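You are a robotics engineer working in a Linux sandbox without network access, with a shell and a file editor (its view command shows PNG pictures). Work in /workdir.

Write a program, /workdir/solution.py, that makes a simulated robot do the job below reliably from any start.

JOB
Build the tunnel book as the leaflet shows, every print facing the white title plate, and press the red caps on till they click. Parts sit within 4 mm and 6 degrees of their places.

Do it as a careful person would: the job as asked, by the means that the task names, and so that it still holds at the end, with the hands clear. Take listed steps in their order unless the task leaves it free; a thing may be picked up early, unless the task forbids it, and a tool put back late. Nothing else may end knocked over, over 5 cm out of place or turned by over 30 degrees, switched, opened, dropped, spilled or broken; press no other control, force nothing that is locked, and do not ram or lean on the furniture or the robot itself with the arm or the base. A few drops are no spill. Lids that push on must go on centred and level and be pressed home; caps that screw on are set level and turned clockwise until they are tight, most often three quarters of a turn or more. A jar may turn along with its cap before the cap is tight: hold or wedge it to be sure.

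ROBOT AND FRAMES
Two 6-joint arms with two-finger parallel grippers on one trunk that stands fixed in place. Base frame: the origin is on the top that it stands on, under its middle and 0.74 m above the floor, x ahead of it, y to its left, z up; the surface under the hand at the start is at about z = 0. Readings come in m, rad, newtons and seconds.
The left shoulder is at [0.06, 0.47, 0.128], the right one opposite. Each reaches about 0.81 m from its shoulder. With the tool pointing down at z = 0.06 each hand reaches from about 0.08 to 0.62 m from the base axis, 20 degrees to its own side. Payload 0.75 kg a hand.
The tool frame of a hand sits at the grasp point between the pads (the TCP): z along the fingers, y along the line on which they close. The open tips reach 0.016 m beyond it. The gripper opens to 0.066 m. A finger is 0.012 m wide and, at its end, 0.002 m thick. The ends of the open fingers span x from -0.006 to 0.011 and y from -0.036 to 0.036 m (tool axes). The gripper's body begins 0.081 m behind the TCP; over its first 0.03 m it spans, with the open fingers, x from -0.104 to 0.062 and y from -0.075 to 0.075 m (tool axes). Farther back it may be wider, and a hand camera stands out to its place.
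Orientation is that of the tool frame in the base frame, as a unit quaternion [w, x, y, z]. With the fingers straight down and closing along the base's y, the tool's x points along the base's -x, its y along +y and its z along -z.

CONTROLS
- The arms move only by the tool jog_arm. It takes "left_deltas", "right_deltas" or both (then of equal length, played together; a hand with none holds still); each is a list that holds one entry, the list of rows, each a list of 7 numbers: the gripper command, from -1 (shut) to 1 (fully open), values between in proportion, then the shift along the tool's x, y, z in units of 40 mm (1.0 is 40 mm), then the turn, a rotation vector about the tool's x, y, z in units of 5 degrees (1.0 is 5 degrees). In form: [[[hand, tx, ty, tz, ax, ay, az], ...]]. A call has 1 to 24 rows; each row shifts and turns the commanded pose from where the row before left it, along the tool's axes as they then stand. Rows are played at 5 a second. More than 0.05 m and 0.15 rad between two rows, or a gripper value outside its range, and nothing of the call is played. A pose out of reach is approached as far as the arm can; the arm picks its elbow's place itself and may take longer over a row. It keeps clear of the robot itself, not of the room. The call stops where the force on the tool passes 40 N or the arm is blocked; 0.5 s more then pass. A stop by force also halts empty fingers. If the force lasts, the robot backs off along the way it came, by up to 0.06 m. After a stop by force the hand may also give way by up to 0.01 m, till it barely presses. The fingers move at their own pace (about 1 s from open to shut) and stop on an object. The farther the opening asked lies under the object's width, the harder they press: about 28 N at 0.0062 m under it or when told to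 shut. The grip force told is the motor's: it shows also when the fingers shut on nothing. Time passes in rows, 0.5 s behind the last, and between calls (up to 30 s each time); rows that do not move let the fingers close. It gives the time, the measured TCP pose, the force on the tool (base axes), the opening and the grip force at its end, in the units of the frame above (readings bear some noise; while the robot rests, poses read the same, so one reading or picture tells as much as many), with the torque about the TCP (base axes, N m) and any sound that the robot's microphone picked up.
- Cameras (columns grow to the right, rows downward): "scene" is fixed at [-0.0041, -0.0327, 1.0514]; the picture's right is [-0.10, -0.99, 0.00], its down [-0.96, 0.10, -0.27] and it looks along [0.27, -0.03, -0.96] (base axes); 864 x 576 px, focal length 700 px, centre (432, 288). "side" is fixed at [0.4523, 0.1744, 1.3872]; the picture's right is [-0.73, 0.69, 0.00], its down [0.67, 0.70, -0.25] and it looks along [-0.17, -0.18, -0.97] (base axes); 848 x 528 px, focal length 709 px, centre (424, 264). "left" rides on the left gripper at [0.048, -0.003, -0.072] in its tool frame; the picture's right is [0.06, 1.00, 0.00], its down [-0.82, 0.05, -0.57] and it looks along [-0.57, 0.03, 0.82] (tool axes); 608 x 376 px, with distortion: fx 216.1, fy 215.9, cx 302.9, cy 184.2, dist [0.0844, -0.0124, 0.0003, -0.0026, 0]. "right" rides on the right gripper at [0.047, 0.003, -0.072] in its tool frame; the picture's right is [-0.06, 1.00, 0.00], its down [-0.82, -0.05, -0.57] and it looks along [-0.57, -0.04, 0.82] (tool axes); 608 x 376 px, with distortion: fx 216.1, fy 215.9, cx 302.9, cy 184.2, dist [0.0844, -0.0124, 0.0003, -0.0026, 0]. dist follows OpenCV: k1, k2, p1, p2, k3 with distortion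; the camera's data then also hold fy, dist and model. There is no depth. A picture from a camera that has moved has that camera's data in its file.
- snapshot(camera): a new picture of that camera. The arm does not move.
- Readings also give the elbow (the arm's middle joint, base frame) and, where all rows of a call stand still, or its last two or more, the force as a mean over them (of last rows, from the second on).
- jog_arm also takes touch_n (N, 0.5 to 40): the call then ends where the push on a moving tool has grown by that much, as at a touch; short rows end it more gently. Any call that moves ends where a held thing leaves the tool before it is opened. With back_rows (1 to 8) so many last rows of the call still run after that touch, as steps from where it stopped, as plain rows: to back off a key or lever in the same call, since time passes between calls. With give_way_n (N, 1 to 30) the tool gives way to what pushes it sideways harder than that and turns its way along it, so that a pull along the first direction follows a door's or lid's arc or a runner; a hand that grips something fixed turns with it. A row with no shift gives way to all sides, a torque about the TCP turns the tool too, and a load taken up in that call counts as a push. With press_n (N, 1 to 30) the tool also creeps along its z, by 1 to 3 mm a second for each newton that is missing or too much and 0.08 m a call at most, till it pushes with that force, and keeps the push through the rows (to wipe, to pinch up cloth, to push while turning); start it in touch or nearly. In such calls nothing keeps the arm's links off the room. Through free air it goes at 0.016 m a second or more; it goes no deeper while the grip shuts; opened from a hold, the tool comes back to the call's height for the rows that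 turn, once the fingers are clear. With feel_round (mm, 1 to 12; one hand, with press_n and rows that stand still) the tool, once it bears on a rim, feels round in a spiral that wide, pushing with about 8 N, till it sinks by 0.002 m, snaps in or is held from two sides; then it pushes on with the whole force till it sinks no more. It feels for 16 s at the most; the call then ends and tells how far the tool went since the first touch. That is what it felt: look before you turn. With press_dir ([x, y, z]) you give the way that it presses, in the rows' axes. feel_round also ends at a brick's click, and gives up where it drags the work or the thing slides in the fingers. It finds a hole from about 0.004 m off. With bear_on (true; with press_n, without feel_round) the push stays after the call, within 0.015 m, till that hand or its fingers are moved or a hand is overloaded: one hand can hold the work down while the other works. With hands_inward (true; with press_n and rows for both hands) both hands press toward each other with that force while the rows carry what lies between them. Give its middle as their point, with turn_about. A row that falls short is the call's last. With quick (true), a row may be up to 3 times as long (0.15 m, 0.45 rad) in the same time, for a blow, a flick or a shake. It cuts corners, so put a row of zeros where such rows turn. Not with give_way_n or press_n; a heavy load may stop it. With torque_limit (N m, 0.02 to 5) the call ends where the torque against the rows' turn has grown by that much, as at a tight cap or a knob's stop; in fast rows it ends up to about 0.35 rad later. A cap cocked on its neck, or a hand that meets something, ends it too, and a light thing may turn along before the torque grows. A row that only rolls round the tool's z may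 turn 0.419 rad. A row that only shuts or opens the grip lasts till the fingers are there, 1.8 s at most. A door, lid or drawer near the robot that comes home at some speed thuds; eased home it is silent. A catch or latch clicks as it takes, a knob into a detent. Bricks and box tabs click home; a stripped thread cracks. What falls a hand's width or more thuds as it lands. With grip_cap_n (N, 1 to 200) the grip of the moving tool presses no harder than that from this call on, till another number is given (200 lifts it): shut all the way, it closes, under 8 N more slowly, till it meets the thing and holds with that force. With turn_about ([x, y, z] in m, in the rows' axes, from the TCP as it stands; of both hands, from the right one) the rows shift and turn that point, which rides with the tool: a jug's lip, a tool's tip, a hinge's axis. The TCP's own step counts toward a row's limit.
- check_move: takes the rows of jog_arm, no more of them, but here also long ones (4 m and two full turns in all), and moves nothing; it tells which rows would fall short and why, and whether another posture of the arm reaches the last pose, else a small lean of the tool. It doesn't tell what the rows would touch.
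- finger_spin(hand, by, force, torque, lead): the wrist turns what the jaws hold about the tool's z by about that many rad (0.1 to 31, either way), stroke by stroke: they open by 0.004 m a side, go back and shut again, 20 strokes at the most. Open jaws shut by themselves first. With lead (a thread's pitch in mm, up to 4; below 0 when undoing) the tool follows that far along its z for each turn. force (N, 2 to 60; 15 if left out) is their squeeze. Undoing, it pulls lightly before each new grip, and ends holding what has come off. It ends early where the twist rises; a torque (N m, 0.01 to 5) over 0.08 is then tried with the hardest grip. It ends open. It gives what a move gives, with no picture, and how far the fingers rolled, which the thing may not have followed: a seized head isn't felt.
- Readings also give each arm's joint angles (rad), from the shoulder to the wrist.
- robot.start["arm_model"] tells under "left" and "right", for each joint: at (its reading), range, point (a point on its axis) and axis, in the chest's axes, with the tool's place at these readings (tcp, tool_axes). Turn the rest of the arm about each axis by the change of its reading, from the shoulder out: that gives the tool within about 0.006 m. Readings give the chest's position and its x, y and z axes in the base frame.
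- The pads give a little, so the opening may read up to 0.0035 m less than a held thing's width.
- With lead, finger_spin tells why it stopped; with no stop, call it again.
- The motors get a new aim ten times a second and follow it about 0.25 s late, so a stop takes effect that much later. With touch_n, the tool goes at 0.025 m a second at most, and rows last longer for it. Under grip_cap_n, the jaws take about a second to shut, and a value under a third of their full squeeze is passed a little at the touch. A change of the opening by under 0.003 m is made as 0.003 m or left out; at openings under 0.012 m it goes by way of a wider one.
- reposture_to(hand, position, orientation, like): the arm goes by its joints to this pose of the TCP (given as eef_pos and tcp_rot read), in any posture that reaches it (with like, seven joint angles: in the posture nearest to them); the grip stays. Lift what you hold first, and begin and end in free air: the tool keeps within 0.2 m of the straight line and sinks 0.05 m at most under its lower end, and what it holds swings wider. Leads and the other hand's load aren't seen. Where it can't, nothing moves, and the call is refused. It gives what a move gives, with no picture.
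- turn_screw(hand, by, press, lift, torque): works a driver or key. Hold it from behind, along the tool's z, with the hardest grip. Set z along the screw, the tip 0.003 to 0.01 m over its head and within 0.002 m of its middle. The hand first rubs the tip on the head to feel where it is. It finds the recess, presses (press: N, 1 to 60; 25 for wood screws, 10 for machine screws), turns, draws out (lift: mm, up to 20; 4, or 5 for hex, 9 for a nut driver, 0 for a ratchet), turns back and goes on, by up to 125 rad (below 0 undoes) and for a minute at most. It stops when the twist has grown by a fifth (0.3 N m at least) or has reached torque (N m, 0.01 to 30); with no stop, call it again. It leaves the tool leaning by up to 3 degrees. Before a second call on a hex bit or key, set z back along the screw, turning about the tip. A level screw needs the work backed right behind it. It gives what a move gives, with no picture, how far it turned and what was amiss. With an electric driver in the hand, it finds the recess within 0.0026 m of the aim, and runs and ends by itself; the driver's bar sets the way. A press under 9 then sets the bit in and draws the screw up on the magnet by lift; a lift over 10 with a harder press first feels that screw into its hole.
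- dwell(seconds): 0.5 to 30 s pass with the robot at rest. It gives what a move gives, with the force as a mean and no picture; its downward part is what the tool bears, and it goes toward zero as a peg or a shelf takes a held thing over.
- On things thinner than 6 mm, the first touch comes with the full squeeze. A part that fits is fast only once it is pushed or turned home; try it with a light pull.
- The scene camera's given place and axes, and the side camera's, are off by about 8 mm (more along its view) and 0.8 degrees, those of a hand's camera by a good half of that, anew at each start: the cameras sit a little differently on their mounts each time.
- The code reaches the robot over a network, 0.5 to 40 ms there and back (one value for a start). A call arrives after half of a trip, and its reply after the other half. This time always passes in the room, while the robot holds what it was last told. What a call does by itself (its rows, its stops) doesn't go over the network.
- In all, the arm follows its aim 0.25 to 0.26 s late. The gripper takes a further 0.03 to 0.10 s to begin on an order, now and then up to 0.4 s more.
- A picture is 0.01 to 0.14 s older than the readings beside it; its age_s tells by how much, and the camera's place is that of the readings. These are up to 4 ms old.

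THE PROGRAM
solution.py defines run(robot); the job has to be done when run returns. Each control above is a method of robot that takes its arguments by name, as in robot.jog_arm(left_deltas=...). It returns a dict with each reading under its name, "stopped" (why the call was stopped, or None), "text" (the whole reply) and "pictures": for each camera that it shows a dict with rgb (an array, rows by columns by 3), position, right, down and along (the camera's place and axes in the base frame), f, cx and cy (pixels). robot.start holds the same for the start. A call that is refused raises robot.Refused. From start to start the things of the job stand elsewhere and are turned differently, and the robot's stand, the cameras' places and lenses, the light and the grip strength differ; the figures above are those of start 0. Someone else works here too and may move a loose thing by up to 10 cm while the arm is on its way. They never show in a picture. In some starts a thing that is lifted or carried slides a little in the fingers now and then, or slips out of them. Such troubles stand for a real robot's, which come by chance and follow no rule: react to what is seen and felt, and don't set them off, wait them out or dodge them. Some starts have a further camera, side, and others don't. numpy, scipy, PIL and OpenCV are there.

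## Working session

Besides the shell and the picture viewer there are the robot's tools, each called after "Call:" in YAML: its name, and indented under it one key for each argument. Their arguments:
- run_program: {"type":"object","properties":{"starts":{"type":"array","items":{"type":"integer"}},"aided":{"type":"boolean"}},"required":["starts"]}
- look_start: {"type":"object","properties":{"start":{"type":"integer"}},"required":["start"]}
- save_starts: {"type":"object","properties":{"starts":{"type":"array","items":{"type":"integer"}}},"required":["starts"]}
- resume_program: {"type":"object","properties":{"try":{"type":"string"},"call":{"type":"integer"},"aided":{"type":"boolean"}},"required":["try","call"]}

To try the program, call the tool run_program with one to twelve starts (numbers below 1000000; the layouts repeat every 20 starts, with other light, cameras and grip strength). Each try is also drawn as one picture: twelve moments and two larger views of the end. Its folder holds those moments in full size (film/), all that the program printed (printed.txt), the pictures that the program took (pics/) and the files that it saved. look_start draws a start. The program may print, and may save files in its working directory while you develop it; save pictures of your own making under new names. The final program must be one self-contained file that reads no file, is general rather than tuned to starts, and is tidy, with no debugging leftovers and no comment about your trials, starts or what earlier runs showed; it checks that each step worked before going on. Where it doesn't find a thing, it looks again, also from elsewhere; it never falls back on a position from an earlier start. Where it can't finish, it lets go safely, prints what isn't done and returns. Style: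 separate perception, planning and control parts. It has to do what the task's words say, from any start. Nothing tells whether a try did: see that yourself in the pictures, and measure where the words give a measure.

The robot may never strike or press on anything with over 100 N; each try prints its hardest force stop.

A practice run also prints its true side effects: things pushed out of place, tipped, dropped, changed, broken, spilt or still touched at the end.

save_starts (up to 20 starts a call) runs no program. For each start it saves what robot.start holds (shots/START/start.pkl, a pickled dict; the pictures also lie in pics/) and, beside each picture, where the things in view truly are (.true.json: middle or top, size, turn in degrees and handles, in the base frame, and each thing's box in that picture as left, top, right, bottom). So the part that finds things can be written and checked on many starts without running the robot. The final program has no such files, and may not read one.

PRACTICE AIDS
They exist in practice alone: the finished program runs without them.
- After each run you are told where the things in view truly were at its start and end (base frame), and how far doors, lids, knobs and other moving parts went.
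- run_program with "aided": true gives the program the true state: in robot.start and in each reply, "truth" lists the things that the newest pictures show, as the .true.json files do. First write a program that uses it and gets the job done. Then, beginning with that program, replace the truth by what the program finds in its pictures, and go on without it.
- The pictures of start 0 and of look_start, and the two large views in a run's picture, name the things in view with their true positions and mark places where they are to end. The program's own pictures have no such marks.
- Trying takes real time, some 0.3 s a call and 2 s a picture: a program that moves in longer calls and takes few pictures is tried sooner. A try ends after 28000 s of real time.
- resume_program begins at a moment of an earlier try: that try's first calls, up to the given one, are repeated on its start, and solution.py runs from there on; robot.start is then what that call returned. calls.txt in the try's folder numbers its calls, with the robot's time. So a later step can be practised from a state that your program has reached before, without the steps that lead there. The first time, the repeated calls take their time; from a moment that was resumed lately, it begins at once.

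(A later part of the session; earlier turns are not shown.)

```bash
cd /workdir && wc -l src/*.py && cat src/a_head.py && cat src/f_job.py
```

```text
  173 src/a_head.py
  425 src/b_vision.py
  260 src/c_parts.py
  377 src/d_plan.py
  172 src/e_control.py
  531 src/f_job.py
 1938 total
"""Builds the tunnel book: six cards, four pillars, two rails and four caps.

All work is done in the kit frame: its origin lies on the table under the middle of the
slotted base, x points from the title plate to the back, y to the left and z up. Each arm
calibrates its joints and its hand camera against the kit and is steered in that frame.

Parts: geometry, perception, planning, control, and the job itself.
"""
from collections import namedtuple

import cv2
import numpy as np
from scipy.optimize import linear_sum_assignment
from scipy.spatial.transform import Rotation

# ======================================================================================
# Geometry: the kit's dimensions (m), rigid transforms and the arm's chain
# ======================================================================================

BOARD = ((-0.140, -0.380, 0.0), (0.190, 0.380, 0.018))
FENCE = ((-0.095, -0.093, 0.018), (0.095, 0.093, 0.0255))
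BASE = ((-0.086, -0.084, 0.018), (0.086, 0.084, 0.042))
HOLDER = ((-0.100, -0.165, 0.018), (0.120, -0.135, 0.036))
RACK = ((-0.105, 0.166, 0.018), (0.125, 0.294, 0.034))
PLATE = ((-0.081, -0.030), (-0.065, 0.030))
FLOOR_Z, SEAT_Z, BASE_Z = BOARD[1][2], 0.024, BASE[1][2]
SLOT_X = 0.055 - 0.022 * np.arange(6)
SLOT_HALF, SLOT_CHAMFER = (0.002, 0.0556), 0.0014
HOLES = [(0.072, 0.068), (-0.072, 0.068), (0.072, -0.068), (-0.072, -0.068)]
HOLE_RADIUS = 0.00705
RACK_X, RACK_Y = -0.09 + 0.04 * np.arange(6), 0.230
HOLDER_X, HOLDER_Y = -0.08 + 0.06 * np.arange(4), -0.150

CARD_HALF, CARD_HEIGHT = (0.0015, 0.055), 0.105
PILLAR_RADIUS, PILLAR_HEIGHT, PIN_RADIUS, PIN_TIP_RADIUS, PIN_TOP = 0.007, 0.106, 0.003, 0.0018, 0.123
RAIL_HALF, RAIL_HEIGHT, RAIL_HOLE_X, RAIL_HOLE_RADIUS = (0.086, 0.016), 0.009, 0.072, 0.004
CAP_RADIUS, CAP_WALL, CAP_HEIGHT, CAP_BORE = 0.0089, 0.0112, 0.017, 0.0033
RAIL_Z = SEAT_Z + PILLAR_HEIGHT
CAP_Z = RAIL_Z + RAIL_HEIGHT

# Each part's own frame has its origin under its middle, and its axes as they lie in the finished book.
BLOCKS = {"card": ((-CARD_HALF[0], -CARD_HALF[1], 0), (*CARD_HALF, CARD_HEIGHT)),
          "pillar": ((-PILLAR_RADIUS, -PILLAR_RADIUS, 0), (PILLAR_RADIUS, PILLAR_RADIUS, PIN_TOP)),
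          "rail": ((-RAIL_HALF[0], -RAIL_HALF[1], 0), (*RAIL_HALF, RAIL_HEIGHT)),
          "cap": ((-CAP_RADIUS, -CAP_RADIUS, 0), (CAP_RADIUS, CAP_RADIUS, CAP_HEIGHT))}

# The cards in the leaflet's order, from the back slot to the title plate; colours are relative to the board's grey.
PRINTS = {"orange": (1.70, 0.94, 0.38), "purple": (0.70, 0.47, 0.84), "blue": (0.60, 0.73, 1.20),
          "teal": (0.45, 0.88, 0.80), "green": (0.65, 0.95, 0.50), "black": (0.45, 0.40, 0.34)}

X, Y, Z = np.eye(3)


def unit(v):
    v = np.asarray(v, float)
    return v / np.maximum(np.linalg.norm(v, axis=-1, keepdims=True), 1e-12)


def turn(vector):
    """Rotation matrix of a rotation vector."""
    return cv2.Rodrigues(np.asarray(vector, float))[0]


def turn_vector(matrix):
    sine = np.array([matrix[2, 1] - matrix[1, 2], matrix[0, 2] - matrix[2, 0], matrix[1, 0] - matrix[0, 1]]) / 2
    cosine = (np.trace(matrix) - 1) / 2
    if cosine < -0.99:
        return Rotation.from_matrix(matrix).as_rotvec()
    return sine / np.sinc(np.arctan2(np.sqrt(sine @ sine), cosine) / np.pi)


def nearest_rotation(matrix):
    u, _, vt = np.linalg.svd(matrix)
    return u @ vt


class Pose:
    """A rigid transform."""

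    def __init__(self, p=(0, 0, 0), R=np.eye(3)):
        self.p, self.R = np.array(p, float), np.array(R, float)

    def __matmul__(self, other):
        return Pose(self.p + self.R @ other.p, self.R @ other.R)

    def __call__(self, points):
        return np.asarray(points, float) @ self.R.T + self.p

    def inverse(self):
        return Pose(-self.R.T @ self.p, self.R.T)

    def shifted(self, shift):
        return Pose(self.p + shift, self.R)

    def nudged(self, step):
        """Shifted by step[:3] and turned about its own origin by step[3:], in outer axes."""
        return Pose(self.p + step[:3], turn(step[3:]) @ self.R)

    def step_to(self, other):
        return np.r_[other.p - self.p, turn_vector(other.R @ self.R.T)]


def leaning(azimuth, lean):
    """Tool axes with the fingers leaning towards an azimuth, the camera on that side (degrees)."""
    return turn(Z * np.radians(azimuth)) @ turn(-Y * np.radians(lean)) @ np.diag([1.0, -1.0, -1.0])


def heading(azimuth):
    return np.array([np.cos(np.radians(azimuth)), np.sin(np.radians(azimuth)), 0.0])


def floor_under(points):
    """The height of board or table under points."""
    points = np.asarray(points, float)[..., :2]
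    return FLOOR_Z * ((points > BOARD[0][:2]) & (points < BOARD[1][:2])).all(-1)


class Chain:
    """The arm as its motors tell it, in the robot's base frame."""

    USED = [0, 1, 3, 4, 5, 6]

    def __init__(self, start, side):
        model = start["arm_model"][side]
        chest = Pose(start["chest position"], nearest_rotation(np.array(start["chest axes"]).T))
        self.zero = np.array(model["at"])[self.USED]
        self.low, self.high = np.array(model["range"])[self.USED].T
        self.points = chest(np.array(model["point"])[self.USED])
        self.axes = unit(np.array(model["axis"])[self.USED] @ chest.R.T)
        self.tool = chest @ Pose(model["tcp"], nearest_rotation(np.array(model["tool_axes"]).T))

    def frames(self, q):
        """The tool's pose, and a point and the axis of each joint."""
        R, t = np.eye(3), np.zeros(3)
        points, axes = np.empty((6, 3)), np.empty((6, 3))
        for j in range(6):
            points[j], axes[j] = R @ self.points[j] + t, R @ self.axes[j]
            R = R @ turn(self.axes[j] * (q[j] - self.zero[j]))
            t = points[j] - R @ self.points[j]
        return Pose(t, R) @ self.tool, points, axes

    def pose(self, q):
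        return self.frames(q)[0]

    def jacobian(self, q):
        tool, points, axes = self.frames(q)
        return tool, np.vstack([np.cross(axes, tool.p - points).T, axes.T])

    def usual_posture(self, target):
        """A first guess for a target: elbow up and wrist bent down."""
        q = np.array([self.zero[0], 0.2, 1.3, 0.0, 1.2, 0.0])
        now, wanted = (point - self.points[0] for point in (self.points[4], target((0, 0, -0.2))))
        q[0] += np.arctan2(np.cross(now, wanted) @ self.axes[0], now[:2] @ wanted[:2])
        roll = self.pose(q).R.T @ target.R
        q[5] = np.arctan2(roll[1, 0] - roll[0, 1], roll[0, 0] + roll[1, 1]) * np.sign(self.axes[5] @ self.tool.R[:, 2])
        return q

    def allows(self, q):
        """Whether a posture keeps away from the joints' ends, a stretched elbow and a straight wrist."""
        return (q > self.low + 0.04).all() and (q < self.high - 0.04).all() and q[2] > 0.3 and q[4] > 0.15

    def solve(self, target, seed):
        """Joint angles near the seed that reach the target, or None."""
        q = np.array(seed, float)
        for _ in range(25):
            tool, jacobian = self.jacobian(q)
            miss = tool.step_to(target)
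            if np.abs(miss).max() < 1e-6:
                q[5] = (q[5] + np.pi) % (2 * np.pi) - np.pi
                return q
            step = jacobian.T @ np.linalg.solve(jacobian @ jacobian.T + 1e-5 * np.eye(6), miss)
            q += step * min(1.0, 0.35 / np.abs(step).max())
        return None


# ======================================================================================
# The job
# ======================================================================================

class Workshop:
    """Both arms in the room: getting about, calibrating and finding things."""

    CALIBRATION_TOUR = [((0.0, 0.03, 0.2), 90, 35), ((0.06, 0.06, 0.18), 70, 40), ((-0.05, 0.0, 0.18), 100, 45),
                        ((-0.03, 0.1, 0.19), 120, 15), ((-0.03, 0.08, 0.17), 170, 5), ((-0.01, 0.09, 0.17), 200, 10),
                        ((0.0, 0.1, 0.17), 230, 10), ((0.03, 0.2, 0.2), 100, 35), ((-0.04, 0.15, 0.2), 60, 50)]
    SURVEYS = [[(-0.03, -0.45), (-0.03, -0.30), (-0.03, -0.14)], [(0.12, -0.36), (0.12, -0.16), (-0.14, -0.10)],
               [(0.10, 0.22), (-0.12, 0.26)], [(0.10, -0.55), (-0.08, -0.58)]]
    COUNTS = {"rail": 2, "cap": 4}

    def __init__(self, robot):
        self.left, self.right = Arm(robot, "left"), Arm(robot, "right")
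        self.world = World([self.left, self.right])

    def sided(self, arm, place, azimuth=90, lean=35):
        """A tool pose that is given for the left arm, mirrored for the right one."""
        sign = 1 if arm is self.left else -1
        return Pose(np.multiply(place, (1, sign, 1)), leaning(-sign * azimuth, lean))

    def way(self, arm, goal):
        q = arm.calibration.solve(goal)
        room = Room(arm.calibration, arm.shape(), self.world.around(arm))
        return room.path(arm.q, q) if q is not None and room.clearance(q) > 0.001 else None

    def go(self, arm, goal):
        """Move to a pose by a free way; the other arm makes room if it has to."""
        path = self.way(arm, goal)
        if not path and self.park(self.world.other(arm)):
            path = self.way(arm, goal)
        dbg('  go', arm.side, goal.p * 1e3, path and len(path))
        arm.follow(path)

    def park(self, arm):
        """Take an arm out of the other's way; tells whether it had to move."""
        home = self.sided(arm, (-0.03, 0.33, 0.24), 90, 20)
        away = np.linalg.norm(arm.tool.p - home.p) > 0.02
        if away:
            arm.follow(self.way(arm, home))
        return away

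    def openings(self):
        """The base's empty slots and holes."""
        return self.world.empty("card", SLOT_X), self.world.empty("pillar", HOLES)

    def screens(self, arm, *without):
        """What may hide things from an arm's camera."""
        loads = [moved(each.tool @ each.held, box_between(*BLOCKS[each.load.kind]))
                 for each in self.world.arms if each.load and each.load not in without]
        return self.world.around(arm, *without) + loads

    def locate(self, arm, view=None):
        """Take a picture and improve the arm's calibration by the fixtures in it; gives the view, or None."""
        view, calibration = view or arm.look(), arm.calibration
        view.pose = calibration.camera(arm.q)
        doubt, boxes = calibration.camera_doubt(arm.q), self.screens(arm)
        slots, holes = self.openings()
        blur = np.sqrt(np.trace(doubt[:3, :3])) / 0.25 * view.focal[0]
        reaches = [reach for reach in (10, 7, 5, 3, 2) if reach < 3 + 4 * blur]
        fit_camera(view, lambda eye: fixture_outline(eye, (), holes), boxes, np.linalg.inv(doubt), reaches)
        fit = fit_camera(view, lambda eye: fixture_outline(eye, slots, holes), boxes, trust(0.005, 0.03), (2, 1.5, 1.5))
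        dbg('  locate', arm.side, fit.agreeing, fit.tried, calibration.camera(arm.q).step_to(fit.pose) * 1e3)
        keep(view)
        if fit.agreeing < max(50, 0.55 * fit.tried):
            return None
        calibration.add(arm.q, fit)
        return view

    def spread_arms(self):
        for arm in self.world.arms:
            arm.synchronise()
            arm.slide(Pose(self.sided(arm, (0.27, 0.33, 0.25)).p, arm.tool.R))

    def calibrate(self, arm):
        """Find the kit from above, then tour round it to learn the arm's errors."""
        for place in ((0.32, 0.06, 0.25), (0.29, 0.11, 0.28), (0.34, 0.12, 0.24)):
            arm.calibration.restart(Pose())
            arm.follow(joint_line(arm.q, arm.calibration.solve(self.sided(arm, place, 100, 35))))
            view = arm.look()
            kit = search_kit(view)
            for each in (arm, self.world.other(arm)):
                if not each.calibration.sightings:
                    each.calibration.restart(kit)
            if self.locate(arm, view):
                break
        else:
            raise Trouble("the kit wasn't found")
        for stop in self.CALIBRATION_TOUR:
            tool = self.sided(arm, *stop)
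            if ease(arm, tool, OPEN, self.world.around(arm), 0) > 0.3 and abs(arm.calibration.solve(tool)[5] - arm.q[5]) < 2.8:
                self.go(arm, tool)
                self.locate(arm)
        if len(arm.calibration.sightings) < 5:
            raise Trouble(f"the {arm.side} arm couldn't be calibrated")
        self.park(arm)

    def name_cards(self):
        """Tell the cards in the rack by the colours of their prints."""
        readings = []
        for place, azimuth, lean in (((-0.12, 0.23, 0.19), 180, 0), ((-0.14, 0.25, 0.21), 170, 5), ((-0.13, 0.2, 0.18), 190, 0)):
            self.go(self.left, Pose(place, leaning(azimuth, lean)))
            view = self.left.look()
            readings.append(read_prints(self.locate(self.left, view) or view, self.screens(self.left)))
            dbg('prints', readings[-1][0], readings[-1][1])
            if readings[-1][1] < 0.25:
                break
        slots, _ = min(readings, key=lambda reading: reading[1])
        for name, slot in zip(PRINTS, slots):
            self.world.of_kind("card", False)[slot].name = name

    def missing(self, kind):
        return self.COUNTS[kind] - sum(part.kind == kind for part in self.world.parts)

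    def find_loose_parts(self):
        """Look over board and table until both rails and all four caps are known."""
        for survey in self.SURVEYS:
            if not (self.missing("rail") or self.missing("cap")):
                break
            views = []
            for x, y in survey:
                arm = self.left if y > 0 else self.right
                tool = self.sided(arm, (x, abs(y), 0.25))
                if ease(arm, tool, OPEN, self.world.standing(arm), 0) > 0:
                    arm.set_opening(OPEN)
                    self.go(arm, tool)
                    view = arm.look()
                    views.append(self.locate(arm, view) or view)
            floor = Floor(views, self.world.standing(self.right))
            for flat in floor.rails() if self.missing("rail") else ():
                self.inspect("rail", flat)
            for middle in floor.caps() if self.missing("cap") else ():
                self.inspect("cap", Pose(middle))
        if self.missing("rail") or self.missing("cap"):
            raise Trouble("not all rails and caps were found")

    def inspect(self, kind, near):
        """Look closely at a place where a loose part seems to be, and take note of it if it's there."""
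        if not self.missing(kind):
            return
        yaw = np.degrees(np.arctan2(near.R[1, 0], near.R[0, 0]))
        distance, azimuths = (0.14, (yaw + 90, yaw - 90)) if kind == "rail" else (0.12, range(0, 360, 30))
        target = np.r_[near.p[:2], floor_under(near.p) + 0.008]
        tries = 0
        for arm in (self.right, self.left) if near.p[1] < 0.05 else (self.left, self.right):
            for tool in viewpoints(arm, target, distance, azimuths, self.world.standing(arm))[:2 - tries]:
< truncated lines 332-436 >
...024 * Z), 0.008, False)
        arm.slide((part.pose @ grasp).shifted(self.RISE * Z))
        if not arm.holds(part.kind):
            raise Trouble(f"a {part.kind} slipped out")

    def leave(self, arm, pose, opening=None):
        """Let go of the load, which then rests at a pose, and rise from it."""
        part, tool = arm.load, arm.tool
        arm.load, part.pose = None, pose
        arm.set_opening(opening or OPENINGS[part.kind])
        arm.slide(tool.shifted(RISES[part.kind] * Z), 0.012, False)

    def weigh(self, arm, views=None):
        """See how the load sits in the hand; gives its pose."""
        if not arm.holds(arm.load.kind):
            raise Trouble(f"a {arm.load.kind} slipped out")
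        views = views or [arm.look()]
        fit = see_in_hand(views, arm.tool, arm.load.kind, arm.held, self.world.standing(arm))
        dbg('  in hand', fit.agreeing, fit.tried, (arm.tool @ arm.held).step_to(fit.pose) * 1e3, 'at', fit.pose.p * 1e3)
        keep(views[-1], part=fit.pose, kind=arm.load.kind, tool=arm.tool)
        if convincing(fit, 0.5):
            arm.held = arm.tool.inverse() @ fit.pose
        return arm.tool @ arm.held

    def sight(self, arm, observer=None):
        """See the load in the hand and the base below it; gives the base's pose as the arm has to take it."""
        views = [arm.look()]
        keep(views[0], part=arm.tool @ arm.held, kind=arm.load.kind, tool=arm.tool)
        base = see_base(views[0], *self.openings(), self.screens(arm))
        dbg('  base', Pose().step_to(base) * 1e3)
        if observer:
            views.append(observer.look())
            seen = see_base(views[1], *self.openings(), self.screens(observer))
            dbg('  base seen', Pose().step_to(seen) * 1e3)
            views[1].pose = base @ seen.inverse() @ views[1].pose
            arm.blank_fingers(views[1])
        self.weigh(arm, views)
        return base

    def check_standing(self, arm, part):
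        view = arm.look()
        fit = see_standing(view, part.pose, OUTLINES[part.kind], self.screens(arm, part))
        dbg('  standing', part.name, fit.agreeing, fit.tried, part.pose.step_to(fit.pose) * 1e3)
        keep(view, part=fit.pose, kind=part.kind)

    # ---------------------------------------------------------------- cards and pillars

    def insert_card(self, name, x):
        """A low corner goes into the slot and is drawn to its end; then the card is levelled and lowered."""
        arm, observer = self.left, self.right
        card = next(part for part in self.world.parts if part.name == name)
        if np.linalg.norm(observer.tool.p - self.CARD_WATCH.p) > 0.01:
            observer.set_opening(OPEN)
            self.go(observer, self.CARD_WATCH)
        if not arm.load:
            self.take(arm, card, self.CARD_GRASP)

        def at(short, height, tilt):
            corner = Pose((x, short - SLOT_HALF[1], height), turn(X * np.radians(tilt)))
            return base @ corner @ Pose(Y * CARD_HALF[1])

        base, foot = Pose(), np.array([-Y, Y]) * CARD_HALF[1]
        self.go(arm, at(0.003, 0.056, 4) @ arm.held.inverse())
        base = self.sight(arm, observer)
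        arm.guide([at(0.003, 0.050, 4), at(0.003, 0.047, 4)])
        arm.settle(at(0.003, 0.047, 4) @ arm.held.inverse(), arm.held(foot), (0.0008, 0.0012, 0.002))
        arm.guide([at(0.003, height, 4) for height in (0.043, 0.039, 0.0365)])
        low = (arm.tool @ arm.held)(foot)[0]
        dbg('  corner', (low - (x, -SLOT_HALF[1], 0)) * 1e3)
        if low[2] < 0.0395:
            arm.guide([at(*way) for way in ((0.001, 0.0365, 4), (-0.001, 0.0365, 4), (-0.0025, 0.0365, 4), (-0.0025, 0.036, 3),
                                            (-0.002, 0.0355, 2), (-0.0015, 0.0345, 1), (-0.0005, 0.033, 0))])
        self.sight(arm, observer)
        dbg('  foot', ((arm.tool @ arm.held)(foot) - (x, 0, 0)).ravel() * 1e3)
        if (arm.tool @ arm.held)(foot)[:, 2].max() > 0.0385:
            arm.slide(arm.tool.shifted(0.02 * Z), 0.007, False)
            raise Trouble(f"the {name} card didn't enter its slot")
        arm.guide([at(0.0006, height, 0) for height in (0.030, 0.028, 0.0265)])
        arm.settle(at(0.0006, 0.0265, 0) @ arm.held.inverse(), [np.zeros(3)], (0.001, 0.0015, 0.002), 3)
        dbg('  foot', ((arm.tool @ arm.held)(foot) - (x, 0, 0)).ravel() * 1e3)
        card.built = True
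        self.leave(arm, base @ Pose((x, 0, SEAT_Z)), 0.013)
        self.check_standing(observer, card)

    def insert_pillar(self):
        """The tilted foot is dragged until its rim drops into the hole; then the pillar is set upright and lowered."""
        arm, place = self.bring("pillar")
        pillar, hole = arm.load, np.r_[place.p[:2], BASE_Z]
        way = drag_direction(arm, place, np.radians(12), self.world.around(arm))
        inward = 0.0007 * unit((arm.shoulder - hole) * (1, 1, 0))

        def at(beyond, depth, tilt):
            rim = hole + inward * (tilt > 0) + way * (PILLAR_RADIUS + beyond / 1000) - Z * depth / 1000
            return Pose(rim, turn(np.cross(Z, way) * np.radians(tilt))) @ Pose(-PILLAR_RADIUS * way, place.R)

        def depth():
            return BASE_Z - (arm.tool @ arm.held).p[2]

        self.go(arm, at(0, -25, 0) @ arm.held.inverse())
        self.weigh(arm)
        arm.slide(at(-2, -11, 12) @ arm.held.inverse(), 0.012)
        view = arm.look()
        self.weigh(arm, [view])
        hole = see_hole(view, hole, self.screens(arm))
        arm.slide(at(-3, -2.5, 12) @ arm.held.inverse(), 0.004)
        arm.settle(at(-3, -2.5, 12) @ arm.held.inverse(), [arm.held.p], (0.001, 0.001, 0.002))
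        arm.guide([at(-3, down, 12) for down in (0, 2, 3.5)])
        arm.swing(arm.held.p, 0.008 * way)
        dbg('  dragged', way, ((arm.tool @ arm.held).p - hole) * 1e3)
        arm.guide([at(*stage) for stage in ((4, 5.5, 10), (3.5, 7, 7), (2.5, 8.5, 4), (1.5, 10, 2), (0.5, 11, 0))])
        dbg('  upright', ((arm.tool @ arm.held).p - hole) * 1e3)
        if depth() < 0.0025:
            arm.guide([at(0, 1, 0)])
            arm.feel_round()
            dbg('  felt', ((arm.tool @ arm.held).p - hole) * 1e3)
        if depth() > 0.0025:
            arm.guide([at(0, down, 0) for down in np.linspace(min(15, 1000 * depth()), 17.5, 4)[1:]])
            dbg('  lowered', ((arm.tool @ arm.held).p - hole) * 1e3)
        if depth() < 0.011:
            arm.guide([at(0, down, 0) for down in np.linspace(1000 * depth(), -10, 5)[1:]])
            raise Trouble("a pillar didn't enter its hole")
        pillar.built = True
        self.leave(arm, at(0, 1000 * (BASE_Z - SEAT_Z), 0), 0.026)
        self.check_standing(arm, pillar)

    # ---------------------------------------------------------------- rails and caps

    def seats(self, kind):
        """The free seats for pillars, rails or caps, the left ones first."""
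        if kind == "rail":
            seats = [Pose((0, y, RAIL_Z)) for _, y in HOLES[::2]]
        else:
            seats = [Pose((*hole, CAP_Z if kind == "cap" else SEAT_Z)) for hole in HOLES]
        taken = [part.pose.p for part in self.world.of_kind(kind, True)]
        return [seat for seat in seats if all(np.linalg.norm(seat.p - p) > 0.02 for p in taken)]

    def allot(self, kind, extra=()):
        """Share the loose parts out among the free seats: for each seat its part's mover, and the transfer if there is one."""
        self.find_loose_parts()
        movers, seats = [Mover(self.world, part) for part in self.world.of_kind(kind, False)], self.seats(kind)
        if kind == "pillar":
            movers, seats = movers[:1], seats[:1]
        table = [[mover.direct(mover.part.pose, seat, extra) for mover in movers] for seat in seats]
        eases = np.array([[min(transfer.ease, Mover.GOOD) if transfer else -1 for transfer in row] for row in table])
        dbg('allot', kind, eases.ravel() * 100)
        return [(seats[i], movers[j], table[i][j]) for i, j in zip(*linear_sum_assignment(-eases))]

    def lay_out(self):
        """Put those parts on the table in front that couldn't be fitted from where they lie once the book stands."""
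        for kind in self.COUNTS:
            for _ in range(self.COUNTS[kind] + 3):
                awkward = (mover.relay(seat) for seat, mover, transfer in self.allot(kind, [FINISHED_BOOK])
                           if not transfer or transfer.ease < 0.5)
                if not self.shift(next(filter(None, awkward), None)):
                    break

    def fetch(self, transfer):
        self.park(self.world.other(transfer.arm))
        transfer.part.pose = transfer.source
        self.take(transfer.arm, transfer.part, transfer.grasp)

    def shift(self, transfer):
        """Move a loose part to another place, and see how it has come to rest; tells whether there was one to move."""
        if not transfer:
            return False
        arm, part, place = transfer.arm, transfer.part, transfer.place
        dbg('shift', arm.side, part.kind, transfer.source.p * 1e3, place.p * 1e3, place.R[:, 2], transfer.ease)
        self.fetch(transfer)
        self.go(arm, (place @ transfer.grasp).shifted(self.RISE * Z))
        self.weigh(arm)
        arm.slide(place.shifted(0.008 * Z) @ arm.held.inverse(), 0.012)
        arm.settle(place.shifted(0.008 * Z) @ arm.held.inverse(), [arm.held.p], 0.0015)
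        arm.guide([place.shifted(0.004 * Z), place])
        self.leave(arm, place)
        if part.kind in self.COUNTS:
            self.world.parts.remove(part)
            self.inspect(part.kind, Pose(part.middle(), place.R))
        return True

    def bring(self, kind):
        """Get hold of the next rail or cap; gives the arm and the pose in which the part is to sit."""
        for _ in range(4):
            if any(arm.load for arm in self.world.arms):
                return self.carrying.arm, self.carrying.place
            seat, mover, self.carrying = self.allot(kind)[0]
            if self.carrying:
                self.fetch(self.carrying)
            elif not self.shift(mover.relay(seat)):
                break
        raise Trouble(f"no {kind} can be brought to its seat")

    def sight_pin(self, arm, near, axes, offset):
        """Hover so that the pin near a place shows beside the load, at an offset in its axes; gives the pin's tip."""
        pillar = min(self.world.of_kind("pillar", True), key=lambda pillar: np.linalg.norm((pillar.pose.p - near)[:2]))
        self.go(arm, Pose(pillar.pose(Z * PIN_TOP) - axes @ offset, axes) @ arm.held.inverse())
        view = arm.look()
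        self.weigh(arm, [view])
        boxes = self.screens(arm, pillar, *self.world.of_kind("rail", True))
        fit = see_pin(view, pillar.pose, pillar_outline if arm.load.kind == "rail" else pin_outline, boxes)
        dbg('  pin', fit.agreeing, fit.tried, (fit.pose(Z * PIN_TOP) - pillar.pose(Z * PIN_TOP)) * 1e3, fit.pose(Z * PIN_TOP) * 1e3)
        keep(view, part=fit.pose, kind='pillar')
        if convincing(fit):
            pillar.pose = fit.pose
        return pillar.pose(Z * PIN_TOP)

    def fit_rail(self):
        """The rail is lowered level over both pins of its side."""
        arm, place = self.bring("rail")
        rail, holes = arm.load, np.array([-X, X]) * RAIL_HOLE_X
        offset = (0.02, 0.032 * np.sign(place.R[1, 1] * place.p[1]), -0.03)
        pins = np.array([self.sight_pin(arm, hole, place.R, offset) for hole in place(holes)])
        along = unit((pins[1] - pins[0]) * (1, 1, 0))
        seat = Pose((*pins.mean(0)[:2], RAIL_Z), np.c_[along, np.cross(Z, along), Z])
        arm.slide(seat.shifted(0.035 * Z) @ arm.held.inverse())
        arm.slide(seat.shifted(0.022 * Z) @ arm.held.inverse(), 0.008)
        arm.settle(seat.shifted(0.022 * Z) @ arm.held.inverse(), arm.held(holes), (0.0008, 0.0008, 0.002))
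        arm.guide([seat.shifted(height * Z) for height in (0.0195, 0.017, 0.015, 0.013, 0.011)])
        ends = self.weigh(arm)(holes)
        dbg('  ends', (ends - seat(holes)).ravel() * 1e3)
        if ends[:, 2].max() > RAIL_Z + 0.0148:
            arm.slide(arm.tool.shifted(0.02 * Z), 0.007, False)
            raise Trouble("a rail didn't go over its pins")
        arm.guide([seat.shifted(height * Z) for height in (0.006, 0.003, 0.001)])
        dbg('  ends', ((arm.tool @ arm.held)(holes) - seat(holes)).ravel() * 1e3)
        rail.built = True
        self.leave(arm, seat)
        view = arm.look()
        fit = see_again(view, "rail", seat, self.screens(arm, rail))
        dbg('  rail lies', fit.agreeing, fit.tried, seat.step_to(fit.pose) * 1e3)
        keep(view, part=fit.pose, kind="rail")

    def fit_cap(self):
        """The cap is set over the tip of its pin and pressed down until it clicks."""
        arm, place = self.bring("cap")
        cap, pin = arm.load, self.sight_pin(arm, place.p, place.R, (0.022, 0, -0.022))
        seat = Pose((*pin[:2], CAP_Z), place.R)
        arm.slide(seat.shifted(0.022 * Z) @ arm.held.inverse(), 0.012)
        arm.slide(seat.shifted(0.012 * Z) @ arm.held.inverse(), 0.01)
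        arm.settle(seat.shifted(0.012 * Z) @ arm.held.inverse(), [arm.held.p], (0.0006, 0.0006, 0.002), 8)
        arm.guide([seat.shifted(height * Z) for height in (0.0095, 0.0075, 0.0055, 0.004, 0.0025)])
        cap.snapped = "snap" in arm.heard
        dbg('  cap at', ((arm.tool @ arm.held).p - seat.p) * 1e3, cap.snapped)
        if (arm.tool @ arm.held).p[2] > CAP_Z + 0.006 and not cap.snapped:
            arm.slide(arm.tool.shifted(0.02 * Z), 0.007, False)
            raise Trouble("a cap didn't go over its pin")
        cap.built = True
        if arm is self.world.nearest_arm(seat.p) and not cap.snapped:
            cap.snapped = arm.press()
        self.leave_cap(arm, seat)

    def leave_cap(self, arm, seat):
        cap = arm.load
        self.leave(arm, seat)
        view = arm.look()
        fit = see_again(view, "cap", seat, self.screens(arm, cap))
        dbg('  cap sits', fit.agreeing, fit.tried, seat.step_to(fit.pose) * 1e3, cap.snapped)
        keep(view, part=fit.pose, kind="cap")

    def press_caps(self):
        """Caps that haven't snapped home yet are gripped by the nearer hand and pressed."""
        for cap in self.world.of_kind("cap", True):
            if not cap.snapped:
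                arm, mover = self.world.nearest_arm(cap.pose.p), Mover(self.world, cap)
                options = [(*mover.best(arm, grasp, [cap.pose @ spin for spin in SPINS["cap"]]), grasp)
                           for grasp in FITTING_GRASPS["cap"]]
                _, cap.pose, grasp = max(options, key=lambda option: min(option[0], Mover.GOOD))
                self.park(self.world.other(arm))
                self.grip(arm, cap, grasp)
                cap.snapped = arm.press()
                self.leave_cap(arm, cap.pose)
                if not cap.snapped:
                    raise Trouble("a cap didn't click")


def run(robot):
    builder = restore() if RESUME else Builder(robot)
    builder.build()
```

```bash
cd /workdir && cat src/e_control.py && cat dev/z_dev.py dev/j.sh dev/build.sh
```

```text
# ======================================================================================
# Control: one arm, steered by its joints through the friction of its motors
# ======================================================================================

class Trouble(Exception):
    """A step didn't go as it should."""


class Arm:
    """Moves one arm to true poses in the kit frame, works its gripper and takes its pictures."""

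    ROW_SHIFT, ROW_TURN, MAX_ROWS = 0.04, np.radians(5), 24
    FRICTION = 1e-3 * np.array([2.3, 17.0, 6.5, 2.3, 3.5, 3.2])
    STIFFNESS = np.array([120.0, 125.0, 190.0, 12.0, 25.0, 15.0])
    PAD_GIVE = 0.0013

    def __init__(self, robot, side):
        self.robot, self.side = robot, side
        self.chain = Chain(robot.start, side)
        self.read(robot.start)
        picture = robot.start["pictures"].get(side) or robot.snapshot(camera=side)["pictures"][side]
        axes = np.array([picture["right"], picture["down"], picture["along"]]).T
        mount = self.chain.pose(self.q).inverse() @ Pose(picture["position"], nearest_rotation(axes))
        self.calibration = Calibration(self.chain, mount)
        self.aim = self.q.copy()
        self.offset = np.zeros(6)
        self.grip = 1.0
        self.load = self.held = None

    def read(self, reply):
        """Take in the readings; the tool's place sharpens the rounded joint angles."""
        q = np.array(reply[self.side + "_joint angles"])[Chain.USED]
        tool, jacobian = self.chain.jacobian(q)
        rows = jacobian[:3]
        miss = np.array(reply[self.side + "_eef_pos"]) - tool.p
        self.q = q + rows.T @ np.linalg.solve(rows @ rows.T + 0.03 * np.eye(3), miss)
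        self.opening = reply[self.side + "_opening"]
        self.force = np.array(reply[self.side + "_ft_force"])
        self.text = reply["text"]

    @property
    def tool(self):
        return self.calibration.tool(self.q)

    @property
    def shoulder(self):
        return self.calibration.kit().inverse()(self.chain.points[0])

    def shape(self):
        """Points on the hand and on what it carries, in the tool's frame."""
        points = hand_points(self.opening)
        return np.r_[points, self.held(self.load.points())] if self.load else points

    def holds(self, kind):
        return max(0.0005, WIDTHS[kind] - 0.0038) < self.opening < WIDTHS[kind] + 0.002

    def droop(self, q):
        """How far the joints come to rest from their aims, friction aside."""
        tool, points, axes = self.chain.frames(q)
        moment = np.cross(points[4] + tool((0, 0, -0.11)) - 2 * points[1], -Z) @ axes[1]
        return self.offset + np.array([0, 0.036 * moment - 0.023, 0, 0, 0, 0])

    def synchronise(self):
        """Give the motors a known aim that holds the arm where it stands."""
        like = np.zeros(7)
        like[Chain.USED] = self.aim = self.q - self.droop(self.q)
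        here = self.chain.pose(self.aim)
        x, y, z, w = Rotation.from_matrix(here.R).as_quat()
        try:
            self.read(self.robot.reposture_to(hand=self.side, position=here.p.tolist(), orientation=[w, x, y, z],
                                              like=like.tolist()))
        except self.robot.Refused as refusal:
            dbg('refused', refusal)
            return

    def play(self, aims):
        """Send the motors through these joint aims, one row each."""
        rows, last = [], self.chain.pose(self.aim)
        for aim in aims:
            step = last.step_to(self.chain.pose(aim))
            pieces = int(max(np.linalg.norm(step[:3]) / 0.048, np.linalg.norm(step[3:]) / 0.145)) + 1
            for _ in range(pieces):
                shift, twist = step[:3] @ last.R / pieces, step[3:] @ last.R / pieces
                rows.append([self.grip, *(shift / self.ROW_SHIFT).tolist(), *(twist / self.ROW_TURN).tolist()])
                last = last.nudged(step / pieces)
        self.heard = ""
        for first in range(0, len(rows), self.MAX_ROWS):
            reply = self.robot.jog_arm(**{self.side + "_deltas": [rows[first:first + self.MAX_ROWS]]})
            self.read(reply)
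            self.heard += reply["text"]
            0 and dbg([l for l in reply['text'].split('\n') if not l.startswith(('left', 'right', 'chest', 'time'))])
            if reply["stopped"] or "out of reach" in reply["text"]:
                self.synchronise()
                raise Trouble(f"the {self.side} arm stopped: {reply['stopped'] or 'out of reach'}")
        self.aim = np.array(aims[-1])

    def follow(self, path, free=True):
        """Drive the joints along a path, leading each by its friction. In free air, learn from the miss."""
        if not path or any(q is None for q in path):
            raise Trouble(f"the {self.side} arm has no way there")
        aims, reached, heading = [], self.q.copy(), np.zeros(6)
        for q in path:
            moving = np.abs(q - reached) > 1e-3
            heading[moving] = np.sign(q - reached)[moving]
            reached[moving] = q[moving]
            aims.append(q - self.droop(q) + heading * self.FRICTION)
        self.play(aims + aims[-1:] * (len(path) > 1))
        if free:
            self.offset += 0.5 * np.clip(self.q - path[-1], -0.015, 0.015)

    def slide(self, goal, pace=0.025, free=True):
        self.follow(tool_line(self.calibration, self.q, goal, pace), free)

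    def guide(self, poses):
        """Lead the held part through these poses, in touch with the work."""
        self.follow([self.calibration.solve(pose @ self.held.inverse(), self.q) for pose in poses], False)

    def settle(self, goal, points, tolerance, tries=6):
        """Bring these points of the tool to where they are at the goal, within a tolerance along each axis."""
        for count in range(tries):
            if (np.abs(self.tool(points) - goal(points)) < tolerance).all():
                break
            self.follow([self.calibration.solve(goal, self.q)])
        dbg('    settled', count, ((self.tool(points) - goal(points)) * 1e3).ravel())

    def swing(self, point, shift):
        """Drag a point of the tool sideways by the shoulder's turn alone, so that it keeps its height."""
        nudge = np.eye(6)[0] * 1e-3
        slope = (self.calibration.tool(self.q + nudge)(point) - self.tool(point)) / 1e-3
        angle = slope @ shift / (slope @ slope)
        self.play([self.aim + np.eye(6)[0] * (angle * k / 4 + np.sign(angle) * self.FRICTION[0]) for k in range(1, 5)])

    def press(self):
        """Push the load down ever harder by the shoulder, with the other joints held; tells whether it snapped home."""
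        q, trim = self.q, np.zeros(6)
        tool, jacobian = self.chain.jacobian(q)
        levers = -jacobian.T @ np.r_[Z, np.cross(tool.R @ self.held.p, Z)]
        resting = q - self.droop(q) + np.clip(20 * levers, -1, 1) * self.FRICTION
        for force in np.arange(2.5, 33, 2.5):
            self.play([resting + levers * force / self.STIFFNESS + trim] * 2)
            dbg('  push', force, (self.tool.p - self.calibration.tool(q).p) * 1e3, self.force, (self.q - q) * 1e3, 'snap' in self.heard)
            snapped = "snap" in self.heard or "click" in self.heard
            if snapped or np.linalg.norm(self.force) > 35:
                break
            trim += 0.8 * (q - self.q) * (1, 0, 1, 1, 1, 1)
        self.play([self.aim + (self.q - self.droop(self.q) - self.aim) * share for share in (0.5, 1, 1)])
        return snapped

    def feel_round(self):
        """Let the robot search, pressing down, for a hole on whose rim the load stands."""
        down = self.chain.pose(self.aim).R.T @ -Z
        self.read(self.robot.jog_arm(**{self.side + "_deltas": [[[self.grip] + [0] * 6] * 10]},
                                     press_n=5, feel_round=4, press_dir=down.tolist()))
        self.synchronise()

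    def set_opening(self, width):
        grip = float(np.clip(2 * width / OPEN - 1, -1, 1))
        if grip != self.grip:
            self.grip = grip
            self.play([self.aim])

    def look(self):
        picture = self.robot.snapshot(camera=self.side)["pictures"][self.side]
        view = View(picture, self.calibration.camera(self.q))
        self.blank_fingers(view)
        return view

    def blank_fingers(self, view):
        sections = self.tool(np.reshape(fingers(self.opening + self.PAD_GIVE * bool(self.load)), (2, -1, 10, 3)))
        view.blank_out([finger[k:k + 2].reshape(-1, 3) for finger in sections for k in range(11)], 2)


# ---------------------------------------------------------------- development wrapper
import pickle, time, sys, traceback, io, os
class Recorder:
    def __init__(s, robot):
        s._r = robot; s.start = robot.start; s.Refused = robot.Refused; s.log = []; s.base = 0; s.time = 0.0
    def __getattr__(s, name):
        def call(**kw):
            try: out = getattr(s._r, name)(**kw)
            except s.Refused as e:
                s.log.append(dict(name=name, kw=kw, refused=str(e))); raise
            keep = dict(out); keep['pictures'] = {c: {k: v for k, v in p.items() if k != 'rgb'} for c, p in out.get('pictures', {}).items()}
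            s.log.append(dict(name=name, kw=kw, out=keep)); s.time = out.get('time', s.time)
            for c, p in out.get('pictures', {}).items():
                os.makedirs('im', exist_ok=True); cv2.imwrite('im/%04d.png' % ncall(), np.asarray(p['rgb'])[..., ::-1])
            return out
        return call
    def save(s):
        pickle.dump(dict(start=s.start, log=s.log, base=s.base), open('log.pkl', 'wb'))
_LOG = []; _REC = [None]; _VIEWS = {}
def ncall(): return _REC[0].base + len(_REC[0].log)
def dbg(*a):
    _LOG.append(f'[{ncall()} {_REC[0].time:.0f}s] ' + ' '.join(np.array2string(x, precision=1, suppress_small=True, max_line_width=250) if isinstance(x, np.ndarray) else f'{x:.2f}' if isinstance(x, float) else str(x) for x in a))
def keep(view, **more):
    _VIEWS[ncall()] = dict(p=view.pose.p, R=view.pose.R, focal=view.focal, centre=view.centre, lens=view.lens, **{k: (v.p, v.R) if isinstance(v, Pose) else v for k, v in more.items()})
class _P(pickle.Pickler):
    def persistent_id(s, o):
        if isinstance(o, Recorder): return 'robot'
        if isinstance(o, type) and globals().get(o.__name__) is o and o.__module__ == __name__: return 'class ' + o.__name__
class _U(pickle.Unpickler):
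    def persistent_load(s, k): return _REC[0] if k == 'robot' else globals()[k[6:]]
def checkpoint(name, obj):
    dbg('CHECKPOINT', name, ncall())
    with open(f'ck_{name}.pkl', 'wb') as f: _P(f).dump((ncall(), obj))
def fixup(B):
    for p in B.world.parts: p.__dict__.setdefault("snapped", False)
    P = B.world.parts; pil = [p for p in P if p.kind == "pillar"]
    if not any(p.built for p in pil) and pil[0].pose.p[0] == -0.08: P.remove(pil[0]); P.append(pil[0])
def restore():
    with open(RESUME, 'rb') as f: _REC[0].base, obj = _U(f).load()
    fixup(obj); return obj
_inner = run
def run(robot):
    r = Recorder(robot); _REC[0] = r
    try: _inner(r)
    except BaseException:
        dbg(traceback.format_exc()); print("EXC")
    finally:
        r.save(); open('dbg.txt', 'w').write('\n'.join(_LOG) + '\n'); pickle.dump(_VIEWS, open('views.pkl', 'wb'))
#!/bin/bash
# usage: j.sh [STOP] [checkpoint]
cd /workdir; RESUME=$2 dev/build.sh src/a_head.py src/b_vision.py src/c_parts.py src/d_plan.py src/e_control.py src/f_job.py
echo "STOP = ${1:-None}" >> solution.py
#!/bin/bash
# usage: [RESUME=runs/x/ck_y.pkl] build.sh files...
cd /workdir; cat "$@" dev/z_dev.py > solution.py
if [ -n "$RESUME" ]; then echo "RESUME = '/workdir/$RESUME'" >> solution.py; else echo "RESUME = None" >> solution.py; fi
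python3 -c "import ast;ast.parse(open('solution.py').read())"
```

```bash
cd /workdir && sed -n 150,270p src/f_job.py
```

```text
            for tool in viewpoints(arm, target, distance, azimuths, self.world.standing(arm))[:2 - tries]:
                tries += 1
                arm.set_opening(OPEN)
                self.go(arm, tool)
                view, boxes = arm.look(), self.screens(arm)
                fit = see_rail(view, near, boxes) if kind == "rail" else see_cap(view, target, boxes)
                dbg('inspect', kind, near.p * 1e3, '->', fit.pose.p * 1e3, fit.pose.R[:, 2], fit.agreeing, fit.tried)
                keep(view, part=fit.pose, kind=kind)
                if convincing(fit):
                    self.world.parts.append(Part(kind, fit.pose))
                    return
            if tries == 2:
                return


class Builder(Workshop):
    """Takes the parts and builds the book, step by step."""

    CARD_GRASP = Pose((0, 0, 0.101), leaning(-90, 35))
    CARD_WATCH = Pose((-0.14, -0.12, 0.09), leaning(220, -15))
    RISE = 0.04

    def __init__(self, robot):
        super().__init__(robot)
        self.finished = 0

    def steps(self):
        steps = [("spreading the arms", self.spread_arms),
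                 ("calibrating the left arm", lambda: self.calibrate(self.left)),
                 ("reading the cards", self.name_cards),
                 ("parking", lambda: self.park(self.left)),
                 ("calibrating the right arm", lambda: self.calibrate(self.right)),
                 ("finding rails and caps", self.find_loose_parts),
                 ("laying out rails and caps", self.lay_out)]
        steps += [(f"the {name} card", lambda name=name, x=x: self.insert_card(name, x)) for name, x in zip(PRINTS, SLOT_X)]
        steps += [(f"pillar {k + 1}", self.insert_pillar) for k in range(4)]
        steps += [(f"rail {k + 1}", self.fit_rail) for k in range(2)]
        steps += [(f"cap {k + 1}", self.fit_cap) for k in range(4)]
        return steps + [("pressing the caps", self.press_caps)]

    def build(self):
        steps = self.steps()
        for label, step in steps[self.finished:STOP]:
            for attempt in range(5):
                try:
                    dbg('STEP', self.finished, label, attempt)
                    step()
                    break
                except Trouble as trouble:
                    dbg('TROUBLE', trouble)
                    checkpoint(f't{ncall()}', self)
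                    reason = trouble
                    self.recover()
            else:
                print(f"Stopped: {reason}. Not done: " + ", ".join(label for label, _ in steps[self.finished:]))
                return
            self.finished += 1
            checkpoint(self.finished, self)
        for arm in self.world.arms:
            self.park(arm)

    def recover(self):
        for arm in self.world.arms:
            if arm.load and not arm.holds(arm.load.kind):
                dbg('LOST', arm.load.name, arm.opening)
                part, arm.load = arm.load, None
                if part.kind in self.COUNTS:
                    self.world.parts.remove(part)
                else:
                    raise RuntimeError('dropped')

    # ---------------------------------------------------------------- taking and leaving

    def grip(self, arm, part, grasp):
        """Look for a part at its place, and shut the fingers on it."""
        arm.set_opening(OPENINGS[part.kind])
        self.go(arm, (part.pose @ grasp).shifted(RISES[part.kind] * Z))
        if part.kind != "card":
            view = arm.look()
            fit = see_again(view, part.kind, part.pose, self.screens(arm, part))
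            dbg('  before', part.name, fit.agreeing, fit.tried, part.pose.step_to(fit.pose) * 1e3)
            keep(view, part=fit.pose, kind=part.kind)
            if not convincing(fit):
                self.world.parts.remove(part)
                raise Trouble(f"a {part.kind} isn't where it was")
            part.pose = fit.pose
        tool, tip = part.pose @ grasp, [Z * TIP]
        arm.slide(tool.shifted(0.6 * self.RISE * Z))
        arm.settle(tool.shifted(0.6 * self.RISE * Z), tip, 0.0015)
        arm.slide(tool, 0.008, False)
        arm.settle(tool, tip, 0.001, 3)
        if arm.tool.p[2] > tool.p[2] + 0.003:
            arm.slide(tool.shifted(self.RISE * Z), free=False)
            raise Trouble(f"the fingers met something at a {part.kind}")
        arm.set_opening(0)
        dbg('  gripped', arm.opening * 1e3)
        if not arm.holds(part.kind):
            arm.set_opening(OPENINGS[part.kind])
            arm.slide(tool.shifted(self.RISE * Z), free=False)
            raise Trouble(f"a {part.kind} wasn't gripped")
        arm.load, arm.held = part, squared(arm.tool.inverse() @ part.pose)

    def take(self, arm, part, grasp):
        """Grip a part and lift it clear."""
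        self.grip(arm, part, grasp)
        arm.slide(arm.tool.shifted(0.024 * Z), 0.008, False)
        arm.slide((part.pose @ grasp).shifted(self.RISE * Z))
        if not arm.holds(part.kind):
            raise Trouble(f"a {part.kind} slipped out")

    def leave(self, arm, pose, opening=None):
        """Let go of the load, which then rests at a pose, and rise from it."""
        part, tool = arm.load, arm.tool
        arm.load, part.pose = None, pose
        arm.set_opening(opening or OPENINGS[part.kind])
        arm.slide(tool.shifted(RISES[part.kind] * Z), 0.012, False)

    def weigh(self, arm, views=None):
        """See how the load sits in the hand; gives its pose."""
        if not arm.holds(arm.load.kind):
            raise Trouble(f"a {arm.load.kind} slipped out")
```

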